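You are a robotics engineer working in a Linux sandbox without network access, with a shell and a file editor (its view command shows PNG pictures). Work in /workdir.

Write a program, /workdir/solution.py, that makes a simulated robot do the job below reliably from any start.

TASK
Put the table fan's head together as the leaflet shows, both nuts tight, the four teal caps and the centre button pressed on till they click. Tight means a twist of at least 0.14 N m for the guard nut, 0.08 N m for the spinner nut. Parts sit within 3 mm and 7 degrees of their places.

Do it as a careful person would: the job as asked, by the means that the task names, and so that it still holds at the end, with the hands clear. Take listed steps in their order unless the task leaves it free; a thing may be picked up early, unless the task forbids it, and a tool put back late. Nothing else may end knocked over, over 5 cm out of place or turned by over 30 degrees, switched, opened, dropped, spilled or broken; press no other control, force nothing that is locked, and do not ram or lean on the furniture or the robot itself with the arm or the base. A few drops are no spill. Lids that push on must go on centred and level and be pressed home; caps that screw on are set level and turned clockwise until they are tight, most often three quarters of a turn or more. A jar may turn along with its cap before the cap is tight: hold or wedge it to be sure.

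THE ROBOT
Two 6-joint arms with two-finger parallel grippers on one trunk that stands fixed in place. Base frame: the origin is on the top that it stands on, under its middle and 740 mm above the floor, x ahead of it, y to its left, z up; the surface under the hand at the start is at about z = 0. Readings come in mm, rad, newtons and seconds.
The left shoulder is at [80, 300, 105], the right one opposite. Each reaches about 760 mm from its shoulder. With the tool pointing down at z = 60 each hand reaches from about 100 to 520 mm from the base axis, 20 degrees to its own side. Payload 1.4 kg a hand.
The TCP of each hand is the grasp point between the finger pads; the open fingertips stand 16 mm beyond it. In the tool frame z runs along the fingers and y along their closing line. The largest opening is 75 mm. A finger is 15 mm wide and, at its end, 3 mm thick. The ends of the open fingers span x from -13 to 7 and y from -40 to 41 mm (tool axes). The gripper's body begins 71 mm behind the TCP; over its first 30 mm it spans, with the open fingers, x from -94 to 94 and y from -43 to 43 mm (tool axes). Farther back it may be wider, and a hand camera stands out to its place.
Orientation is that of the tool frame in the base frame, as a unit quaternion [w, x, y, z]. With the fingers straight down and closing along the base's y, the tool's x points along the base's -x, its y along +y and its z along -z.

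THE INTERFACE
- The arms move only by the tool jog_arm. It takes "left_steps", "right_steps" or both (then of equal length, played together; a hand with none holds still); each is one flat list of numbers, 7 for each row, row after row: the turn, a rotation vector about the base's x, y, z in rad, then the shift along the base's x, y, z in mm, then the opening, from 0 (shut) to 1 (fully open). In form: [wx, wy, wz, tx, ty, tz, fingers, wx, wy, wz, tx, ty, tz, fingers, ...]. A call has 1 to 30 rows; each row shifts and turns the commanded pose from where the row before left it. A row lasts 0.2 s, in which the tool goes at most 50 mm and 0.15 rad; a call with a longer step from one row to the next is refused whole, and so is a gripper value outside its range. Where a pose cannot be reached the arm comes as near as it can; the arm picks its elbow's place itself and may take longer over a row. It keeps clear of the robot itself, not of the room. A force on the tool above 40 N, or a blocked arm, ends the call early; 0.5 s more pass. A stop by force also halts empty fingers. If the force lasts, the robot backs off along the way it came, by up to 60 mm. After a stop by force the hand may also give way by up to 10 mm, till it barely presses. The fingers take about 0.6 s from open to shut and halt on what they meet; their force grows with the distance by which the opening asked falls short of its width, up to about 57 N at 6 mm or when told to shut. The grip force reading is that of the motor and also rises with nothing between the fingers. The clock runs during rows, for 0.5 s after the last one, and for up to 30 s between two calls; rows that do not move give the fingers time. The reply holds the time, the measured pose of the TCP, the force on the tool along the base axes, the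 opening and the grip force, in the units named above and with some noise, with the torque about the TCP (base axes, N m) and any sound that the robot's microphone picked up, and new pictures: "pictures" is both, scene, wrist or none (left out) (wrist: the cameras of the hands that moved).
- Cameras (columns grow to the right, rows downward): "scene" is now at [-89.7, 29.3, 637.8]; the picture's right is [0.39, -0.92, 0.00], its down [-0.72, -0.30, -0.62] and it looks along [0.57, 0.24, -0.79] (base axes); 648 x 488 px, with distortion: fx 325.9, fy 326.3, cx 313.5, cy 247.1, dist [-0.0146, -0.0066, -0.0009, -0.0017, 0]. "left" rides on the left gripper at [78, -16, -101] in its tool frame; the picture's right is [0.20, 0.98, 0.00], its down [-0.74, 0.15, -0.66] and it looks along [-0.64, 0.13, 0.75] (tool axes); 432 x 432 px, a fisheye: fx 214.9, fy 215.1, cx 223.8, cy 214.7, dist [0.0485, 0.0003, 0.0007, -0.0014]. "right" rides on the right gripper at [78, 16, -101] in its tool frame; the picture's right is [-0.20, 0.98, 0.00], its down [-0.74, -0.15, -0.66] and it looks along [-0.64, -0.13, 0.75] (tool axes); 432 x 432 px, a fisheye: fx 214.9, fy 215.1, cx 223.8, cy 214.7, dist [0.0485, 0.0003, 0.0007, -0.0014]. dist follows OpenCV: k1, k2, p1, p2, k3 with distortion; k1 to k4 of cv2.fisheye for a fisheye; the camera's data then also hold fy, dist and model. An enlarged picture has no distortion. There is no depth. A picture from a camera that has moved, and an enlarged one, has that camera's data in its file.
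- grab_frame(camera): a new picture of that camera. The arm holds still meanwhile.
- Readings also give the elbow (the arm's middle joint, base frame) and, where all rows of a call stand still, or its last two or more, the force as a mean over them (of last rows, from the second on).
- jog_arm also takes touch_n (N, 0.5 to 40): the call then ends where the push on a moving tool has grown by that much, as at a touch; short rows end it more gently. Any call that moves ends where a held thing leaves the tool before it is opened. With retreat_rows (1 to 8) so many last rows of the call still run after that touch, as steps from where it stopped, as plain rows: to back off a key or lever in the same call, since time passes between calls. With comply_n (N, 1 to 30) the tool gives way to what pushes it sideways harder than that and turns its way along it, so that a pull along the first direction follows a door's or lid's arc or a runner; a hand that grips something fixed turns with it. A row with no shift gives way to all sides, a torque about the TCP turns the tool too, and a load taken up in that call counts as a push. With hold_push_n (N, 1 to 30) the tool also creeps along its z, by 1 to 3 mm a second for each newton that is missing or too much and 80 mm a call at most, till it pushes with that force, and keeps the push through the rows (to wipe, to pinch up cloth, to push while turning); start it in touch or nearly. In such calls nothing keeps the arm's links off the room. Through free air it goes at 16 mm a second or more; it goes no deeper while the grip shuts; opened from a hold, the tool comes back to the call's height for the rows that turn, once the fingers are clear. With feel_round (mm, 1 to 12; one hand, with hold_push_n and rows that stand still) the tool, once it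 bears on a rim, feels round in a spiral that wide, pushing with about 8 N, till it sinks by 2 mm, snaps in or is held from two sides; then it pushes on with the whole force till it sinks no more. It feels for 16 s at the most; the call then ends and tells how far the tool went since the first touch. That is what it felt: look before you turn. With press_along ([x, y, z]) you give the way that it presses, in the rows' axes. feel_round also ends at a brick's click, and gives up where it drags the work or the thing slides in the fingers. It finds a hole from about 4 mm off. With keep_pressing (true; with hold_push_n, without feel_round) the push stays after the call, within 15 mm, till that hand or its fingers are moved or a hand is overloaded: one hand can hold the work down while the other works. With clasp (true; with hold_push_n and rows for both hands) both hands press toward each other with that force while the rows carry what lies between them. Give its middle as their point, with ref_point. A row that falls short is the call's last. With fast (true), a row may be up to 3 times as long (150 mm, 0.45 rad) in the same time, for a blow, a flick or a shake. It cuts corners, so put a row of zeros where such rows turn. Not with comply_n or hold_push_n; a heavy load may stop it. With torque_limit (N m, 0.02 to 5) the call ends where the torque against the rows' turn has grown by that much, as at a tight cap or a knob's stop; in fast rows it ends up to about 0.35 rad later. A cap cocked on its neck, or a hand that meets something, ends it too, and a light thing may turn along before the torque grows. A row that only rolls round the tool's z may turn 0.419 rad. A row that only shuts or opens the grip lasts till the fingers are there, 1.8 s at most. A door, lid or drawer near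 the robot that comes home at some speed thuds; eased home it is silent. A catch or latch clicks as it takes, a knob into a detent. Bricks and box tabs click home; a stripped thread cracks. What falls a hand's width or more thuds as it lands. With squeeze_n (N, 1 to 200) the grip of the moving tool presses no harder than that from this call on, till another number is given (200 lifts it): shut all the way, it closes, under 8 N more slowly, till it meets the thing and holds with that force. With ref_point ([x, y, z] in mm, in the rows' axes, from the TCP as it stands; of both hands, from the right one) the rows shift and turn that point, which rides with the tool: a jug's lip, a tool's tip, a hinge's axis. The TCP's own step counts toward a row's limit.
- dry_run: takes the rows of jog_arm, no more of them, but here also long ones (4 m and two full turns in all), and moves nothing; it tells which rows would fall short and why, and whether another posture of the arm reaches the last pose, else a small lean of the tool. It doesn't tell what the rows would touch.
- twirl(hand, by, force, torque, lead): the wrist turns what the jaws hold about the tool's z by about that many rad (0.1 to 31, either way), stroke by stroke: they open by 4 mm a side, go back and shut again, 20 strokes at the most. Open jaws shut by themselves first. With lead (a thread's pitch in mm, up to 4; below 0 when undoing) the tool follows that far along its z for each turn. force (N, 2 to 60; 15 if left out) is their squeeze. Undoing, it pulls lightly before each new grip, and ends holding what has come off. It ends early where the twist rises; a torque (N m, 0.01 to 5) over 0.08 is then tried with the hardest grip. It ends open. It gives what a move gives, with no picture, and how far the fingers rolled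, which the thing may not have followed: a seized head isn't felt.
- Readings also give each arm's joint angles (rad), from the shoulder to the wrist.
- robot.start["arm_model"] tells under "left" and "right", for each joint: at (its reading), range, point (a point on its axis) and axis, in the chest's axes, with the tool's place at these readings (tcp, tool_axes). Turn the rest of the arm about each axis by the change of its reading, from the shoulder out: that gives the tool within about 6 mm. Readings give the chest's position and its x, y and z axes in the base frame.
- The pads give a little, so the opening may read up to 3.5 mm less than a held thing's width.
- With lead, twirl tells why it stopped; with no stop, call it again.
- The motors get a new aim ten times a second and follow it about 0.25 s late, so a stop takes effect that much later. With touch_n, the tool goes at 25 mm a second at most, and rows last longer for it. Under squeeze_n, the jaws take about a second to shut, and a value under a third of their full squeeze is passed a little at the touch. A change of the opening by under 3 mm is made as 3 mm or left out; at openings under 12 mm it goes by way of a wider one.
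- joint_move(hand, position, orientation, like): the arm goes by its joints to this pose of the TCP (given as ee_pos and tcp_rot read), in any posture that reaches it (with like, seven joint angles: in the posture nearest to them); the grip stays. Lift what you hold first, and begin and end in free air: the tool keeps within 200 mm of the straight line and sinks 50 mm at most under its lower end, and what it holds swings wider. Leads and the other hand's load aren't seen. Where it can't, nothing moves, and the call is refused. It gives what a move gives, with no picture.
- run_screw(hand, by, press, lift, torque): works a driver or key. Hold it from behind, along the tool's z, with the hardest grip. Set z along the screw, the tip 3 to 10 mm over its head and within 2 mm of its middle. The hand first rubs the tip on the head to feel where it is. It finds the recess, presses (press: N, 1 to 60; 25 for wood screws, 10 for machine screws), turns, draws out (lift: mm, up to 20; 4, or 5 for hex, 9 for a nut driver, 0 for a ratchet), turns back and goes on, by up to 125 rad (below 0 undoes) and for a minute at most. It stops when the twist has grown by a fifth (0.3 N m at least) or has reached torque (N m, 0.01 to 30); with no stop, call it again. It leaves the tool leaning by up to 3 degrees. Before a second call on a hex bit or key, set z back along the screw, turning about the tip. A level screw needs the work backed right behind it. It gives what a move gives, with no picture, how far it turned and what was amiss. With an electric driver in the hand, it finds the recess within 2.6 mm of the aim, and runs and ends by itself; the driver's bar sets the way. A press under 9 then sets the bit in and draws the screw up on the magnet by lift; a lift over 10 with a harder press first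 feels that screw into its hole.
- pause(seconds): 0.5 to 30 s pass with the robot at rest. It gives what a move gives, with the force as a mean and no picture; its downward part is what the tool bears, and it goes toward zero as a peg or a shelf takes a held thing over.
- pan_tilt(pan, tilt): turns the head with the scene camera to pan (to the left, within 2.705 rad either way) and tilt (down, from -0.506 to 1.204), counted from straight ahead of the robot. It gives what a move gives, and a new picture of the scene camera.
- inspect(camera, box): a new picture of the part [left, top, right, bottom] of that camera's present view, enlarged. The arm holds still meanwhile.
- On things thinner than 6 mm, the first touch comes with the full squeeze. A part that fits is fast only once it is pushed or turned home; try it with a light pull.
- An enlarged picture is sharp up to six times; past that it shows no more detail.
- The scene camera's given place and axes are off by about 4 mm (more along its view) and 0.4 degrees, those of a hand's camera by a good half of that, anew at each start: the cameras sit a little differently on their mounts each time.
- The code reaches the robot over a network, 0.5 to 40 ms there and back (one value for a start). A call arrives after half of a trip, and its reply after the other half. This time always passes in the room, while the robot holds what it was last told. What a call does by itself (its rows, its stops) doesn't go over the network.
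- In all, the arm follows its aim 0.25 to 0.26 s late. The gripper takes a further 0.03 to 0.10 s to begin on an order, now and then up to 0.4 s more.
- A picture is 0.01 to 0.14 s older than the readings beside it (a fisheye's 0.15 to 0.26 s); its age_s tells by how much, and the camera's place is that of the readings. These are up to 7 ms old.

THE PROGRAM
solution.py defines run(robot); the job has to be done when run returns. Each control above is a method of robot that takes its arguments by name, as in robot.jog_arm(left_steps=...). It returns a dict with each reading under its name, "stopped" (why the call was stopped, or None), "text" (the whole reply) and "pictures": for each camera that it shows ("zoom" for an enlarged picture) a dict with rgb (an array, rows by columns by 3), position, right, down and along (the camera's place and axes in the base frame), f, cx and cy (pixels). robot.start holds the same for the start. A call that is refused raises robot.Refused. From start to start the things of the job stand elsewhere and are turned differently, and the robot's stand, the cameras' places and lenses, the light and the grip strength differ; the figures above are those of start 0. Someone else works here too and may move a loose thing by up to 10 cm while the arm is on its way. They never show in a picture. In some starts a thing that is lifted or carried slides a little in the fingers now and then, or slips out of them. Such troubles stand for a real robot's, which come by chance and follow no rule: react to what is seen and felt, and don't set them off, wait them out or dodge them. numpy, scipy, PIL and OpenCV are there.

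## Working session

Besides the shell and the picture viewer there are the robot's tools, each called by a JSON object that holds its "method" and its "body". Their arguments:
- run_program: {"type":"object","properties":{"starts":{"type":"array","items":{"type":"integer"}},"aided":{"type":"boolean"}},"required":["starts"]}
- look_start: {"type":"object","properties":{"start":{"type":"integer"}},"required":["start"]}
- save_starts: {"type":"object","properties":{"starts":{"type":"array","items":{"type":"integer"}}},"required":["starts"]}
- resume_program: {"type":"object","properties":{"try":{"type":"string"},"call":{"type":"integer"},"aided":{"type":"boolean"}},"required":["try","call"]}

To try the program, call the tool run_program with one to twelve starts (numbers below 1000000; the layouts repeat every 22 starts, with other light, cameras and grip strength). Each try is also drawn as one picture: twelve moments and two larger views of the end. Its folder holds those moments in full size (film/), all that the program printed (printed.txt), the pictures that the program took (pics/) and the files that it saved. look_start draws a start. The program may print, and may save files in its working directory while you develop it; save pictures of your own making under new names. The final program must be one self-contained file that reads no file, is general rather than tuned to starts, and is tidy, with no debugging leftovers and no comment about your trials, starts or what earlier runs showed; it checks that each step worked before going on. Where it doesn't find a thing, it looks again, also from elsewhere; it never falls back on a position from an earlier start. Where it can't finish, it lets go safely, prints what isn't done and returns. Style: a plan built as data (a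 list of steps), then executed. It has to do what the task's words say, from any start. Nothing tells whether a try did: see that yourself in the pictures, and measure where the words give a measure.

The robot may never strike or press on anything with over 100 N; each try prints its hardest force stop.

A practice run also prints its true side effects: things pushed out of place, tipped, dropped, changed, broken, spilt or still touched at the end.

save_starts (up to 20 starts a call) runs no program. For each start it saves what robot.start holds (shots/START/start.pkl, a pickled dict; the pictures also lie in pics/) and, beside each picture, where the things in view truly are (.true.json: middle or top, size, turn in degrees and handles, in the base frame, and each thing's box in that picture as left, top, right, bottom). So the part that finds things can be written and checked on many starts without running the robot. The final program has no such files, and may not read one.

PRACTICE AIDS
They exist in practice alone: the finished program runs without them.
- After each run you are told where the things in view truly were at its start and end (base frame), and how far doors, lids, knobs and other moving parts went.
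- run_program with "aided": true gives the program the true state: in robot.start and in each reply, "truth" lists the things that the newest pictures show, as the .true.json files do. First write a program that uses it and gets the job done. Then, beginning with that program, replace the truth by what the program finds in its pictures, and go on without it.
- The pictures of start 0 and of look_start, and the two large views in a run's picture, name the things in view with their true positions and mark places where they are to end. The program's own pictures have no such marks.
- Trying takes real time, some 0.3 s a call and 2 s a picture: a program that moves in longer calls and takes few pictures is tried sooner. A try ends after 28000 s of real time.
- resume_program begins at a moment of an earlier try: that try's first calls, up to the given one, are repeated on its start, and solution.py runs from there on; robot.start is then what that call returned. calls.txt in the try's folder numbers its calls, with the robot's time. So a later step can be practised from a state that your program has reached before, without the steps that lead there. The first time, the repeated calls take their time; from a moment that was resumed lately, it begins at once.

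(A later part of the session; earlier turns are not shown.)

```bash
cd /workdir/dev && python clean.py && wc clean_out.py && sed -n 1,520p clean_out.py
```

```text
once: ['__len__']
attrs never read set()
2252 lines; longest [124, 124, 125, 125, 125, 125, 125, 125] over 140: 0 over 120: 38
  2251  14073 112435 clean_out.py
"""Puts the head of a table fan together with the left arm and its hand camera.

Every part has a small mesh, which is fitted to the edges in the pictures. The housing, seen from several postures, first
shows how the arm's readings err. Each part is then taken, lined up over its seat by sight, let down, and checked.
The plan is at the end of the file: preparation() and assembly() list the steps, and execute() does them.

Lengths are in mm and angles in rad; a pose is a 4 x 4 matrix.
"""
import contextlib
import itertools
import math

import cv2
import numpy as np
from scipy.spatial.transform import Rotation

DEG = math.pi / 180
UP = np.array([0.0, 0.0, 1.0])


# ---------------------------------------------------------------- geometry

def skew(v):
    return np.array([[0, -v[2], v[1]], [v[2], 0, -v[0]], [-v[1], v[0], 0]], float)


def turn(v):
    """Rotation matrix of a rotation vector."""
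    angle = math.sqrt(v[0] ** 2 + v[1] ** 2 + v[2] ** 2)
    if angle < 1e-12:
        return np.eye(3)
    k = skew(v) / angle
    return np.eye(3) + math.sin(angle) * k + (1 - math.cos(angle)) * k @ k


def turn_of(rot):
    """Rotation vector of a rotation matrix."""
    v = np.array([rot[2, 1] - rot[1, 2], rot[0, 2] - rot[2, 0], rot[1, 0] - rot[0, 1]]) / 2
    sin, cos = np.linalg.norm(v), (rot[0, 0] + rot[1, 1] + rot[2, 2] - 1) / 2
    if cos < -0.9:
        return Rotation.from_matrix(rot[:3, :3]).as_rotvec()
    return v if sin < 1e-9 else v * math.atan2(sin, cos) / sin


def pose(place=(0, 0, 0), rot=None):
    out = np.eye(4)
    out[:3, 3] = place
    if rot is not None:
        out[:3, :3] = rot
    return out


def upright(place, yaw=0.0):
    return pose(place, turn([0, 0, yaw]))


def inverse(t):
    return pose(-t[:3, :3].T @ t[:3, 3], t[:3, :3].T)


def carry(t, points):
    return np.asarray(points, float) @ t[:3, :3].T + t[:3, 3]


def nudged(t, step):
    """The pose shifted by step[:3] and turned about its own origin by step[3:], in outer axes."""
    return pose(t[:3, 3] + step[:3], turn(step[3:]) @ t[:3, :3])


def shifted(t, by):
    return pose(t[:3, 3] + by, t[:3, :3])


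def gap(a, b):
    """The step that nudges pose b to pose a."""
    return np.r_[a[:3, 3] - b[:3, 3], turn_of(a[:3, :3] @ b[:3, :3].T)]


def yaw_of(t):
    return math.atan2(t[1, 0] - t[0, 1], t[0, 0] + t[1, 1])


def tilt_of(t):
    return math.acos(min(1.0, t[2, 2]))


def wrap(angle, period=2 * math.pi):
    return (angle + period / 2) % period - period / 2


def heading(angle):
    return np.array([math.cos(angle), math.sin(angle), 0.0])


def leaning(azimuth, lean):
    """Tool axes with a level closing line and the fingers leaning from straight down toward the azimuth."""
    return turn([0, 0, azimuth]) @ turn([0, -lean, 0]) @ np.diag([-1.0, 1.0, -1.0])


def rotation_of(axes):
    """The rotation nearest to the one whose x, y and z axes are listed."""
    return Rotation.from_matrix(np.array(axes, float).T).as_matrix()


# ---------------------------------------------------------------- shapes

class Mesh:
    """Skins of quads, each stretched over a stack of rings that run anticlockwise.

    tone is the way in which the thing's colour mostly differs from what lies behind it.
    """

    def __init__(self, *stacks, tone=(0, 0, 0)):
        self.tone = np.array(tone, float)
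        points, quads, edges, count, faces = [], [], [], 0, 0
        for rings in stacks:
            rings = np.asarray(rings, float)
            m, n = rings.shape[:2]
            at = count + np.arange(m * n).reshape(m, n)
            face = faces + np.arange((m - 1) * n).reshape(m - 1, n)
            after, before = np.roll(at, -1, 1), np.roll(face, 1, 1)
            quads.append(np.stack([at[:-1], after[:-1], after[1:], at[1:]], -1).reshape(-1, 4))
            edges.append(np.stack([at[:-1], at[1:], before, face], -1).reshape(-1, 4))
            edges.append(np.stack([at[1:-1], after[1:-1], face[:-1], face[1:]], -1).reshape(-1, 4))
            if np.allclose(rings[0], rings[-1]):
                edges.append(np.stack([at[0], after[0], face[-1], face[0]], -1))
            points.append(rings.reshape(-1, 3))
            count, faces = count + m * n, faces + face.size
        self.points, self.quads, self.edges = np.vstack(points), np.vstack(quads), np.vstack(edges)
        corner = self.points[self.quads]
        normal = np.cross(corner[:, 2] - corner[:, 0], corner[:, 3] - corner[:, 1])
        self.normals = normal / np.maximum(np.linalg.norm(normal, axis=1, keepdims=True), 1e-9)
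        self.sharp = (self.normals[self.edges[:, 2]] * self.normals[self.edges[:, 3]]).sum(1) < 0.85

    def facing(self, eye):
        return ((eye - self.points[self.quads[:, 0]]) * self.normals).sum(1) > 1e-6

    def contour(self, eye, spacing):
        """Samples on the outlines and creases that face the eye: both ends, the share between, an outline's way out."""
        front = self.facing(eye)
        a, b = front[self.edges[:, 2]], front[self.edges[:, 3]]
        drawn = (a != b) | (a & self.sharp)
        ends = self.edges[drawn, :2]
        out = (self.normals[self.edges[drawn, 2:]].sum(1) * (a != b)[drawn, None])
        ray = self.points[ends] - eye
        ray /= np.linalg.norm(ray, axis=2, keepdims=True)
        run = np.r_[0, np.cumsum(np.linalg.norm(ray[:, 1] - ray[:, 0], axis=1))]
        marks = np.arange(spacing / 2, run[-1], spacing)
        k = np.searchsorted(run, marks) - 1
        return ends[k], (marks - run[k]) / (run[k + 1] - run[k]), out[k]

    def hides(self, eye, points, slack=0.4):
        """Which of the points lie behind this mesh."""
        front = self.facing(eye)
        corner, normal = self.points[self.quads[front]] - eye, self.normals[front]
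        ray = (points - eye).astype(np.float32)
        inside = np.ones((len(ray), len(corner)), bool)
        for k in range(4):
            inside &= ray @ np.cross(corner[:, k], corner[:, k - 1]).T.astype(np.float32) >= 0
        i, j = np.nonzero(inside)
        share = (corner[j, 0] * normal[j]).sum(1) / np.minimum((ray[i] * normal[j]).sum(1), -1e-9)
        hidden = np.zeros(len(ray), bool)
        hidden[i[(1 - share) * np.linalg.norm(ray[i], axis=1) > slack]] = True
        return hidden


def lathe(profile, sides=24, at=(0, 0)):
    """Rings of a round body; the profile (radius, height) runs from the foot outward and up."""
    angle = np.arange(sides) * 2 * math.pi / sides
    return [np.c_[at[0] + r * np.cos(angle), at[1] + r * np.sin(angle), np.full(sides, z)] for r, z in profile]


def square(profile, corner=0.0, steps=1):
    """Rings of a square body with the profile (half width, height) and rounded corners."""
    rings, widest = [], max(half for half, _ in profile)
    for half, z in profile:
        radius = max(0.0, corner - (widest - half))
        angle = np.array([(k + (j / (steps - 1) if steps > 1 else 0.5)) * math.pi / 2
                          for k in range(4) for j in range(steps)])
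        sign = np.repeat([[1, 1], [-1, 1], [-1, -1], [1, -1]], steps, 0)
        rings.append(np.c_[sign * (half - radius) + radius * np.c_[np.cos(angle), np.sin(angle)], np.full(len(angle), z)])
    return rings


def lobed(profile, lobes=10, sides=60):
    """Rings of a knurled body with the profile (radius, depth of the grooves, height)."""
    angle = np.arange(sides) * 2 * math.pi / sides
    groove = (1 - np.cos(lobes * angle)) / 2
    return [np.c_[(r - depth * groove) * np.cos(angle), (r - depth * groove) * np.sin(angle), np.full(sides, z)]
            for r, depth, z in profile]


# ---------------------------------------------------------------- pictures

class View:
    """A picture with its lens and the camera's pose."""

    def __init__(self, picture, camera):
        self.rgb, self.camera = np.asarray(picture["rgb"]), camera
        self.focal = np.array([picture["f"], picture.get("fy", picture["f"])], float)
        self.middle = np.array([picture["cx"], picture["cy"]], float)
        self.fisheye = list(picture["dist"]) if picture.get("model") == "fisheye" else None
        self.size = np.array(self.rgb.shape[1::-1])
        self._slopes, self.edge_maps = None, {}

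    @property
    def eye(self):
        return self.camera[:3, 3]

    def pixels(self, points):
        local = (np.asarray(points, float) - self.eye) @ self.camera[:3, :3]
        flat, depth = local[..., :2], local[..., 2:]
        if self.fisheye is None:
            return self.middle + self.focal * flat / np.maximum(depth, 1e-3)
        off = np.maximum(np.linalg.norm(flat, axis=-1, keepdims=True), 1e-9)
        return self.middle + self.focal * flat / off * self._bent(np.minimum(np.arctan2(off, depth), 1.6))

    def _bent(self, angle):
        return angle * (1 + sum(k * angle ** (2 * i + 2) for i, k in enumerate(self.fisheye)))

    def rays(self, pixels):
        flat = (np.asarray(pixels, float) - self.middle) / self.focal
        off = np.maximum(np.linalg.norm(flat, axis=-1, keepdims=True), 1e-9)
        table = np.linspace(0, 1.6, 400)
        angle = np.arctan(off) if self.fisheye is None else np.interp(off, self._bent(table), table)
        return np.concatenate([flat / off * np.sin(angle), np.cos(angle)], -1) @ self.camera[:3, :3].T

    def on_level(self, pixels, z):
        ray = self.rays(pixels)
        return self.eye + ray * (z - self.eye[2]) / np.minimum(ray[..., 2:], -1e-3)

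    def shows(self, pixels, border=3):
        inside = ((pixels >= border) & (pixels <= self.size - 1 - border)).all(-1)
        if self.fisheye is not None:
            inside &= np.linalg.norm(pixels - self.middle, axis=-1) < 1.08 * self.focal[0]
        return inside

    def scale(self, point):
        """Pixels per mm at the point."""
        ray = point - self.eye
        a = np.cross(ray, self.camera[:3, 1])
        b = np.cross(ray, a)
        u = self.pixels([point, point + a / np.linalg.norm(a), point + b / np.linalg.norm(b)])
        return math.sqrt(abs(np.linalg.det(u[1:] - u[0])))

    @property
    def slopes(self):
        """Slopes of the colours along the columns and the rows, and a gain that lifts those in dark places."""
        if self._slopes is None:
            level = cv2.GaussianBlur(self.rgb.astype(np.float32), (0, 0), 0.9)
            light = cv2.GaussianBlur(level.mean(2), (0, 0), 2.0) + 6
            gain = 25 / (light * np.percentile(light, 60))
            self._slopes = [cv2.Sobel(level, cv2.CV_32F, *order, ksize=3) / 8 for order in ((1, 0), (0, 1))] + [gain]
        return self._slopes


def sample(image, pixels):
    pixels = np.asarray(pixels, np.float32)
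    return cv2.remap(image, pixels[..., 0], pixels[..., 1], cv2.INTER_LINEAR)


class Contour:
    """The visible edges of a posed mesh in a view, as samples with their normals in the picture."""

    def __init__(self, view, mesh, at, screens=(), pitch=5.0):
        eye = carry(inverse(at), view.eye)
        middle = mesh.points.mean(0)
        spacing = pitch / view.scale(carry(at, middle)) / np.linalg.norm(middle - eye)
        ends, share, out = mesh.contour(eye, spacing)
        a, b = mesh.points[ends[:, 0]], mesh.points[ends[:, 1]]
        local = a + (b - a) * share[:, None]
        world = carry(at, local)
        pixels = view.pixels(world)
        keep = view.shows(pixels)
        keep[keep] = ~mesh.hides(eye, local[keep])
        for other, there in screens:
            back = inverse(there)
            keep[keep] = ~other.hides(carry(back, view.eye), carry(back, world[keep]), -1.0)
        along = view.pixels(carry(at, local + (b - a) * 0.01)) - pixels
        along /= np.maximum(np.linalg.norm(along, axis=1, keepdims=True), 1e-12)
        normals = along @ [[0, 1], [-1, 0]]
        outward = np.sign(((view.pixels(carry(at, local + out * 0.01)) - pixels) * normals).sum(1))
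        self.local, self.pixels = local[keep], pixels[keep]
        self.normals = (normals * np.where(outward < 0, -1, 1)[:, None])[keep]
        self.outline, self.tone = (out.any(1) & mesh.tone.any())[keep], mesh.tone

    def __len__(self):
        return len(self.pixels)


def edge_strength(across, along):
    """How clear an edge is, 0 to 1, from the squared slopes across and along it."""
    power = np.maximum(across - 2.5 * along, 0)
    return power / (power + 0.06)


def nearest_edges(view, contour, reach):
    """For each sample the offset along its normal to the likeliest edge, and how clear that is."""
    offsets = np.arange(-reach - 0.5, reach + 0.6, 0.5)
    n = contour.normals[:, None]
    spots = contour.pixels[:, None] + n * offsets[:, None]
    gx, gy, gain = (sample(slope, spots) for slope in view.slopes)
    change = gx * n[..., :1] + gy * n[..., 1:]
    across = (change ** 2).sum(-1)
    along = ((gy * n[..., :1] - gx * n[..., 1:]) ** 2).sum(-1)
    peak = (across[:, 1:-1] >= across[:, :-2]) & (across[:, 1:-1] > across[:, 2:])
    fitting = np.where(contour.outline[:, None] & (change @ contour.tone > 0), 0.3, 1.0)
    clear = (edge_strength(across * gain, along * gain) * fitting)[:, 1:-1] * peak
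    best = np.argmax(clear * np.exp(-(offsets[1:-1] / reach) ** 2), 1)
    row = np.arange(len(best))
    before, top, after = (np.sqrt(across[row, best + k]) for k in range(3))
    fine = np.clip(0.5 * (before - after) / np.minimum(before - 2 * top + after, -1e-9), -0.5, 0.5)
    return offsets[best + 1] + 0.5 * fine, clear[row, best]


def best_shift(view, contour, reach):
    """The shift of the contour in the picture, within reach, that lays it on the most edges, and its score."""
    step = max(1, int(round(reach / 14)))
    span, margin = int(reach // step), 14 * step + 8
    key = (step, tuple(contour.tone))
    if key not in view.edge_maps:
        gx, gy, gain = view.slopes
        xx, xy, yy = ((a * b).sum(-1) * gain for a, b in ((gx, gx), (gx, gy), (gy, gy)))
        tx, ty = gx @ contour.tone, gy @ contour.tone
        maps = {}
        for kind in range(12):
            c, s = math.cos(kind * math.pi / 12), math.sin(kind * math.pi / 12)
            across = c * c * xx + 2 * c * s * xy + s * s * yy
            clear = edge_strength(across, xx + yy - across)
            rising = c * tx + s * ty > 0
            shares = {(kind, False): 1.0, (kind, True): 1 - 0.7 * rising, (kind + 12, True): 0.3 + 0.7 * rising}
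            for name, share in shares.items():
                wide = cv2.dilate((clear * share).astype(np.float32), np.ones((step | 1, step | 1), np.uint8))
                maps[name] = np.pad(cv2.GaussianBlur(wide, (0, 0), 0.6 * step), margin)
            maps[kind + 12, False] = maps[kind, False]
        view.edge_maps[key] = maps
    kinds = np.rint(np.arctan2(contour.normals[:, 1], contour.normals[:, 0]) * 12 / math.pi).astype(int) % 24
    corners = np.rint(contour.pixels).astype(int) + margin - span * step
    wide = 2 * span * step + 1
    score = np.zeros((2 * span + 1,) * 2, np.float32)
    for kind, outline, (x, y) in zip(kinds, contour.outline, corners):
        score += view.edge_maps[key][kind, bool(outline)][y:y + wide:step, x:x + wide:step]
    y, x = np.unravel_index(np.argmax(score), score.shape)
    return np.array([x - span, y - span]) * step, score[y, x] / (len(contour) + 10)


class Fit:
    """A pose found in pictures: its information matrix and the share of the contour that lies on edges."""

    def __init__(self, at, information, quality, count):
        self.at, self.information, self.quality, self.count = at, information, quality, count


def refine(views, mesh, at, prior, sigma, screens=(), reaches=(6, 4, 2.5, 2)):
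    """Lays the mesh on the edges of the views; sigma says how far the pose may lie from the prior one."""
    stiff = np.diag(1 / np.asarray(sigma, float) ** 2)
    information, quality, count = np.zeros((6, 6)), 0.0, 0
    for reach in reaches:
        found = []
        for view in views:
            contour = Contour(view, mesh, at, screens)
            if len(contour) > 3:
                offset, clear = nearest_edges(view, contour, reach)
                found.append((view, contour, (contour.pixels * contour.normals).sum(1) + offset, clear))
        if not found:
            break
        clear = np.concatenate([f[3] for f in found])

        def misses(t):
            return np.concatenate([(v.pixels(carry(t, c.local)) * c.normals).sum(1) - aim for v, c, aim, _ in found])

        miss = misses(at)
        tiny = np.diag([1e-2] * 3 + [1e-4] * 3)
        slope = np.stack([(misses(nudged(at, d)) - miss) / d.max() for d in tiny], 1)
        for width in (1.0, 0.7, 0.5, 0.4):
            weight = clear / (1 + (miss / (width * reach)) ** 2) ** 2
            information = slope.T @ (slope * weight[:, None]) / 4
            step = np.linalg.solve(information + stiff, stiff @ gap(prior, at) - slope.T @ (weight * miss) / 4)
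            at = nudged(at, step)
            miss = misses(at)
        quality, count = float(np.mean((clear > 0.25) & (np.abs(miss) < 1.2))), len(miss)
    return Fit(at, information, quality, count)


def slide(view, mesh, at, reach, screens, level):
    """The pose moved across the view, by up to reach pixels, onto the most edges, and its score."""
    contour = Contour(view, mesh, at, screens, 7.0)
    if len(contour) < 8:
        return at, 0.0
    shift, score = best_shift(view, contour, reach)
    point = carry(at, contour.local.mean(0))
    pixel = view.pixels(point) + shift
    if level:
        return shifted(at, view.on_level(pixel, point[2]) - point), score
    ray = (point - view.eye) / np.linalg.norm(point - view.eye)
    swing = turn(np.cross(ray, view.rays(pixel)))
    return pose(view.eye - swing @ view.eye, swing) @ at, score


def locate(view, mesh, guesses, reach, sigma, screens=(), level=False, keep=3):
    """Finds the mesh within reach (mm) of one of the guessed poses; with level, it slides at the guess's height."""
    span = int(np.clip(reach * view.scale(carry(guesses[0], mesh.points.mean(0))), 3, 110))
    starts = []
    for guess in guesses:
        at, score = slide(view, mesh, guess, span, screens, level)
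        if span > 24:
            at, score = slide(view, mesh, at, 22, screens, level)
        starts.append((score, at, guess))
    starts.sort(key=lambda start: -start[0])
    fits = [refine([view], mesh, at, guess, sigma, screens, (8, 6, 4, 3, 2)) for _, at, guess in starts[:keep]]
    return max(fits, key=lambda fit: fit.quality)


def by_wires(view, kind, fit, sigma, screens, steps=48):
    """The fit of a guard, turned to where its wires show as light lines."""
    pitch = 2 * math.pi / WIRES
    circle = np.array([heading(angle) for angle in np.arange(WIRES * steps) * pitch / steps])
    pixels = view.pixels(carry(fit.at, [radius * circle + height * UP for radius, height in kind.wire]))
    white = sample(cv2.GaussianBlur(view.rgb.min(2).astype(np.float32), (0, 0), 0.8), pixels)
    ridge = white - np.maximum(np.roll(white, steps // 4, 1), np.roll(white, -steps // 4, 1))
    score = (np.clip(ridge, -40, 40) * view.shows(pixels)).reshape(-1, steps).mean(0)
    score = sum(np.roll(score, k) * (4 - abs(k)) / 16 for k in range(-3, 4))
    if score.max() - np.median(score) < 4.5:
        return fit
    starts = [fit.at @ upright((0, 0, 0), (np.argmax(score) / steps - 0.5 + k) * pitch) for k in (0, -1, 1)]
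    fits = [refine([view], kind.mesh, at, at, (*sigma[:5], 0.002), screens, (6, 4, 3, 2)) for at in starts]
    return max(fits, key=lambda found: found.quality + 0.02 * (found is fits[0]))


# ---------------------------------------------------------------- the parts, each about the middle of its foot

WHITE, BLACK = (1, 1, 1), (-1, -1, -1)
PEG_SHOULDER, REAR_GUARD_FOOT, FRONT_GUARD_FOOT = 8.0, 62.0, 34.0
PIN_CIRCLE = 91.0
PIN_PLACES = [PIN_CIRCLE * heading((k + 0.5) * math.pi / 2) for k in range(4)]
BLADE = np.array([(14.1, -4.9, 3.0), (39.4, -17.5, 1.4), (54.2, -16.5, 2.4), (63.4, -6.4, 4.8), (66.1, 12.7, 8.5),
                  (59.9, 29.9, 12.6), (48.7, 41.0, 15.5), (38.4, 41.7, 16.8), (29.4, 32.2, 15.8), (21.3, 17.8, 13.5),
                  (12.8, 8.6, 11.1)])
WIRES, WIRE = 28, np.array([(80, 10), (77.8, 18), (73.5, 23.3), (68, 27.2), (56, 31.6), (44, 33.1), (22, 33.8)])
BANDS = list(zip((22, 40, 52, 60, 66, 71, 75, 78), (40, 52, 60, 66, 71, 75, 78, 80)))


def dome(radius, hub, depth):
    """How far a guard's wires lie off its rim."""
    return depth * math.sqrt(1 - (max(radius - hub, 0) / (80 - hub)) ** 2)


def housing_mesh():
    body = square([(0, 0), (32, 0), (32, 59)], 11.7, 4) + square([(29.5, 62), (0, 62)], 11.5, 4)
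    return Mesh(body, square([(12, 62), (12, 64.5), (0, 64.5)]), lathe([(10, 64.5), (10, 77), (0, 77)]),
                lathe([(3, 77), (3, 114), (2, 115), (0, 115)], 16), square([(44.5, 0), (44.5, 30), (32.3, 30), (32.3, 0)]))


def rim(foot, top):
    return lathe([(79, foot), (81, foot), (81, top), (79, top), (79, foot)], 32)


def posts(shoulder):
    return [lathe([(0, 31), (8, 31), (8, shoulder), (3, shoulder), (3, 47), (2, 48), (0, 48)], 16, at) for at in PIN_PLACES]


def hub(foot):
    return lathe([(r, foot + z) for r, z in ((6.2, 0), (22, 0), (22, 8), (21, 9), (7.2, 9), (6.2, 8), (6.2, 0))])


def wires(foot, half=0.75):
    """The front guard's wires, as square bars."""
    along = np.gradient(WIRE, axis=0)
    across = half * along[:, ::-1] * [1, -1] / np.linalg.norm(along, axis=1, keepdims=True)
    bar = [[(r + out * dr, side * half, foot + z + out * dz) for out, side in ((1, -1), (1, 1), (-1, 1), (-1, -1))]
           for (r, z), (dr, dz) in zip(WIRE, across)]
    return [[carry(upright((0, 0, 0), (k + 0.5) * 2 * math.pi / WIRES), ring) for ring in bar] for k in range(WIRES)]


def rear_guard_mesh():
    plate = lathe([(27, 0), (27, 3)])
    hole = [np.c_[12.4 * ring[:, :2] / np.abs(ring[:, :2]).max(1, keepdims=True), ring[:, 2]] for ring in plate]
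    return Mesh(rim(24, 34), [hole[0], *plate, hole[1], hole[0]], *posts(34), tone=WHITE)


def near_side_mesh():
    """That half of the rear guard, round its first pin, which shows from the side."""
    band = [[radius * heading(angle * DEG) + z * UP for radius, z in ((79, 24), (79, 34), (81, 34), (81, 24))]
            for angle in np.linspace(-56.25, 146.25, 19)]
    bars = [[ring * [1, 1, -1] + 34 * UP for ring in bar[3::-1]] for bar in wires(0)]
    return Mesh(band, *posts(34)[:2], posts(34)[3], *bars[-2:], *bars[:9], tone=WHITE)


def front_guard_mesh():
    eyes = [lathe([(3.4, 0), (8, 0), (8, 3), (3.4, 3), (3.4, 0)], 16, at) for at in PIN_PLACES]
    return Mesh(rim(0, 10), hub(33), *eyes, tone=WHITE)


def propeller_mesh():
    middle, thick = np.tile(BLADE.mean(0), (len(BLADE), 1)), 1.6 * UP
    blades = [[carry(upright((0, 0, 0), k * 120 * DEG), ring) for ring in (middle - thick, BLADE - thick, BLADE, middle)]
              for k in range(3)]
    return Mesh(lathe([(3.2, 0), (15, 0), (15, 19.2), (14.2, 20), (3.2, 20), (3.2, 0)]), *blades, tone=(-1, 0, 1))


def finger_mesh(width):
    """Both fingers in the tool's frame, from sections (z, least and greatest x, inner and outer y)."""
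    sections = [(-58, -95, 8.7, 2.9, 2.9), (-58, -95, 8.7, 2.9, 25), (-28, -40.6, 8.2, 1.4, 13.2), (-12.8, -27.5, 8, 0, 7.2),
                (15, -5.4, 7.5, 0, 2.8), (16, -4, 6.7, 0.1, 2.3), (16, 0, 0, 1, 1)]
    rings = np.array([[(x0, y0, z), (x1, y0, z), (x1, y1, z), (x0, y1, z)] for z, x0, x1, y0, y1 in sections])
    rings += [0, width / 2, 0]
    return Mesh(rings, rings[:, ::-1] * [1, -1, 1], tone=BLACK)


class Kind:
    """A sort of part. Its bulk is a list of upright rings (x, y, inner and outer radius, foot, top); it looks alike
    again after a turn by period; a guard's wires run along wire (radius, height)."""

    def __init__(self, name, mesh, bulk, period=None, wire=()):
        self.name, self.mesh, self.bulk, self.period, self.wire = name, mesh, np.array(bulk, float), period, wire
        self.height = self.bulk[:, 5].max()
        self.radius = (np.hypot(*self.bulk[:, :2].T) + self.bulk[:, 3]).max()


HOUSING = Kind(
```

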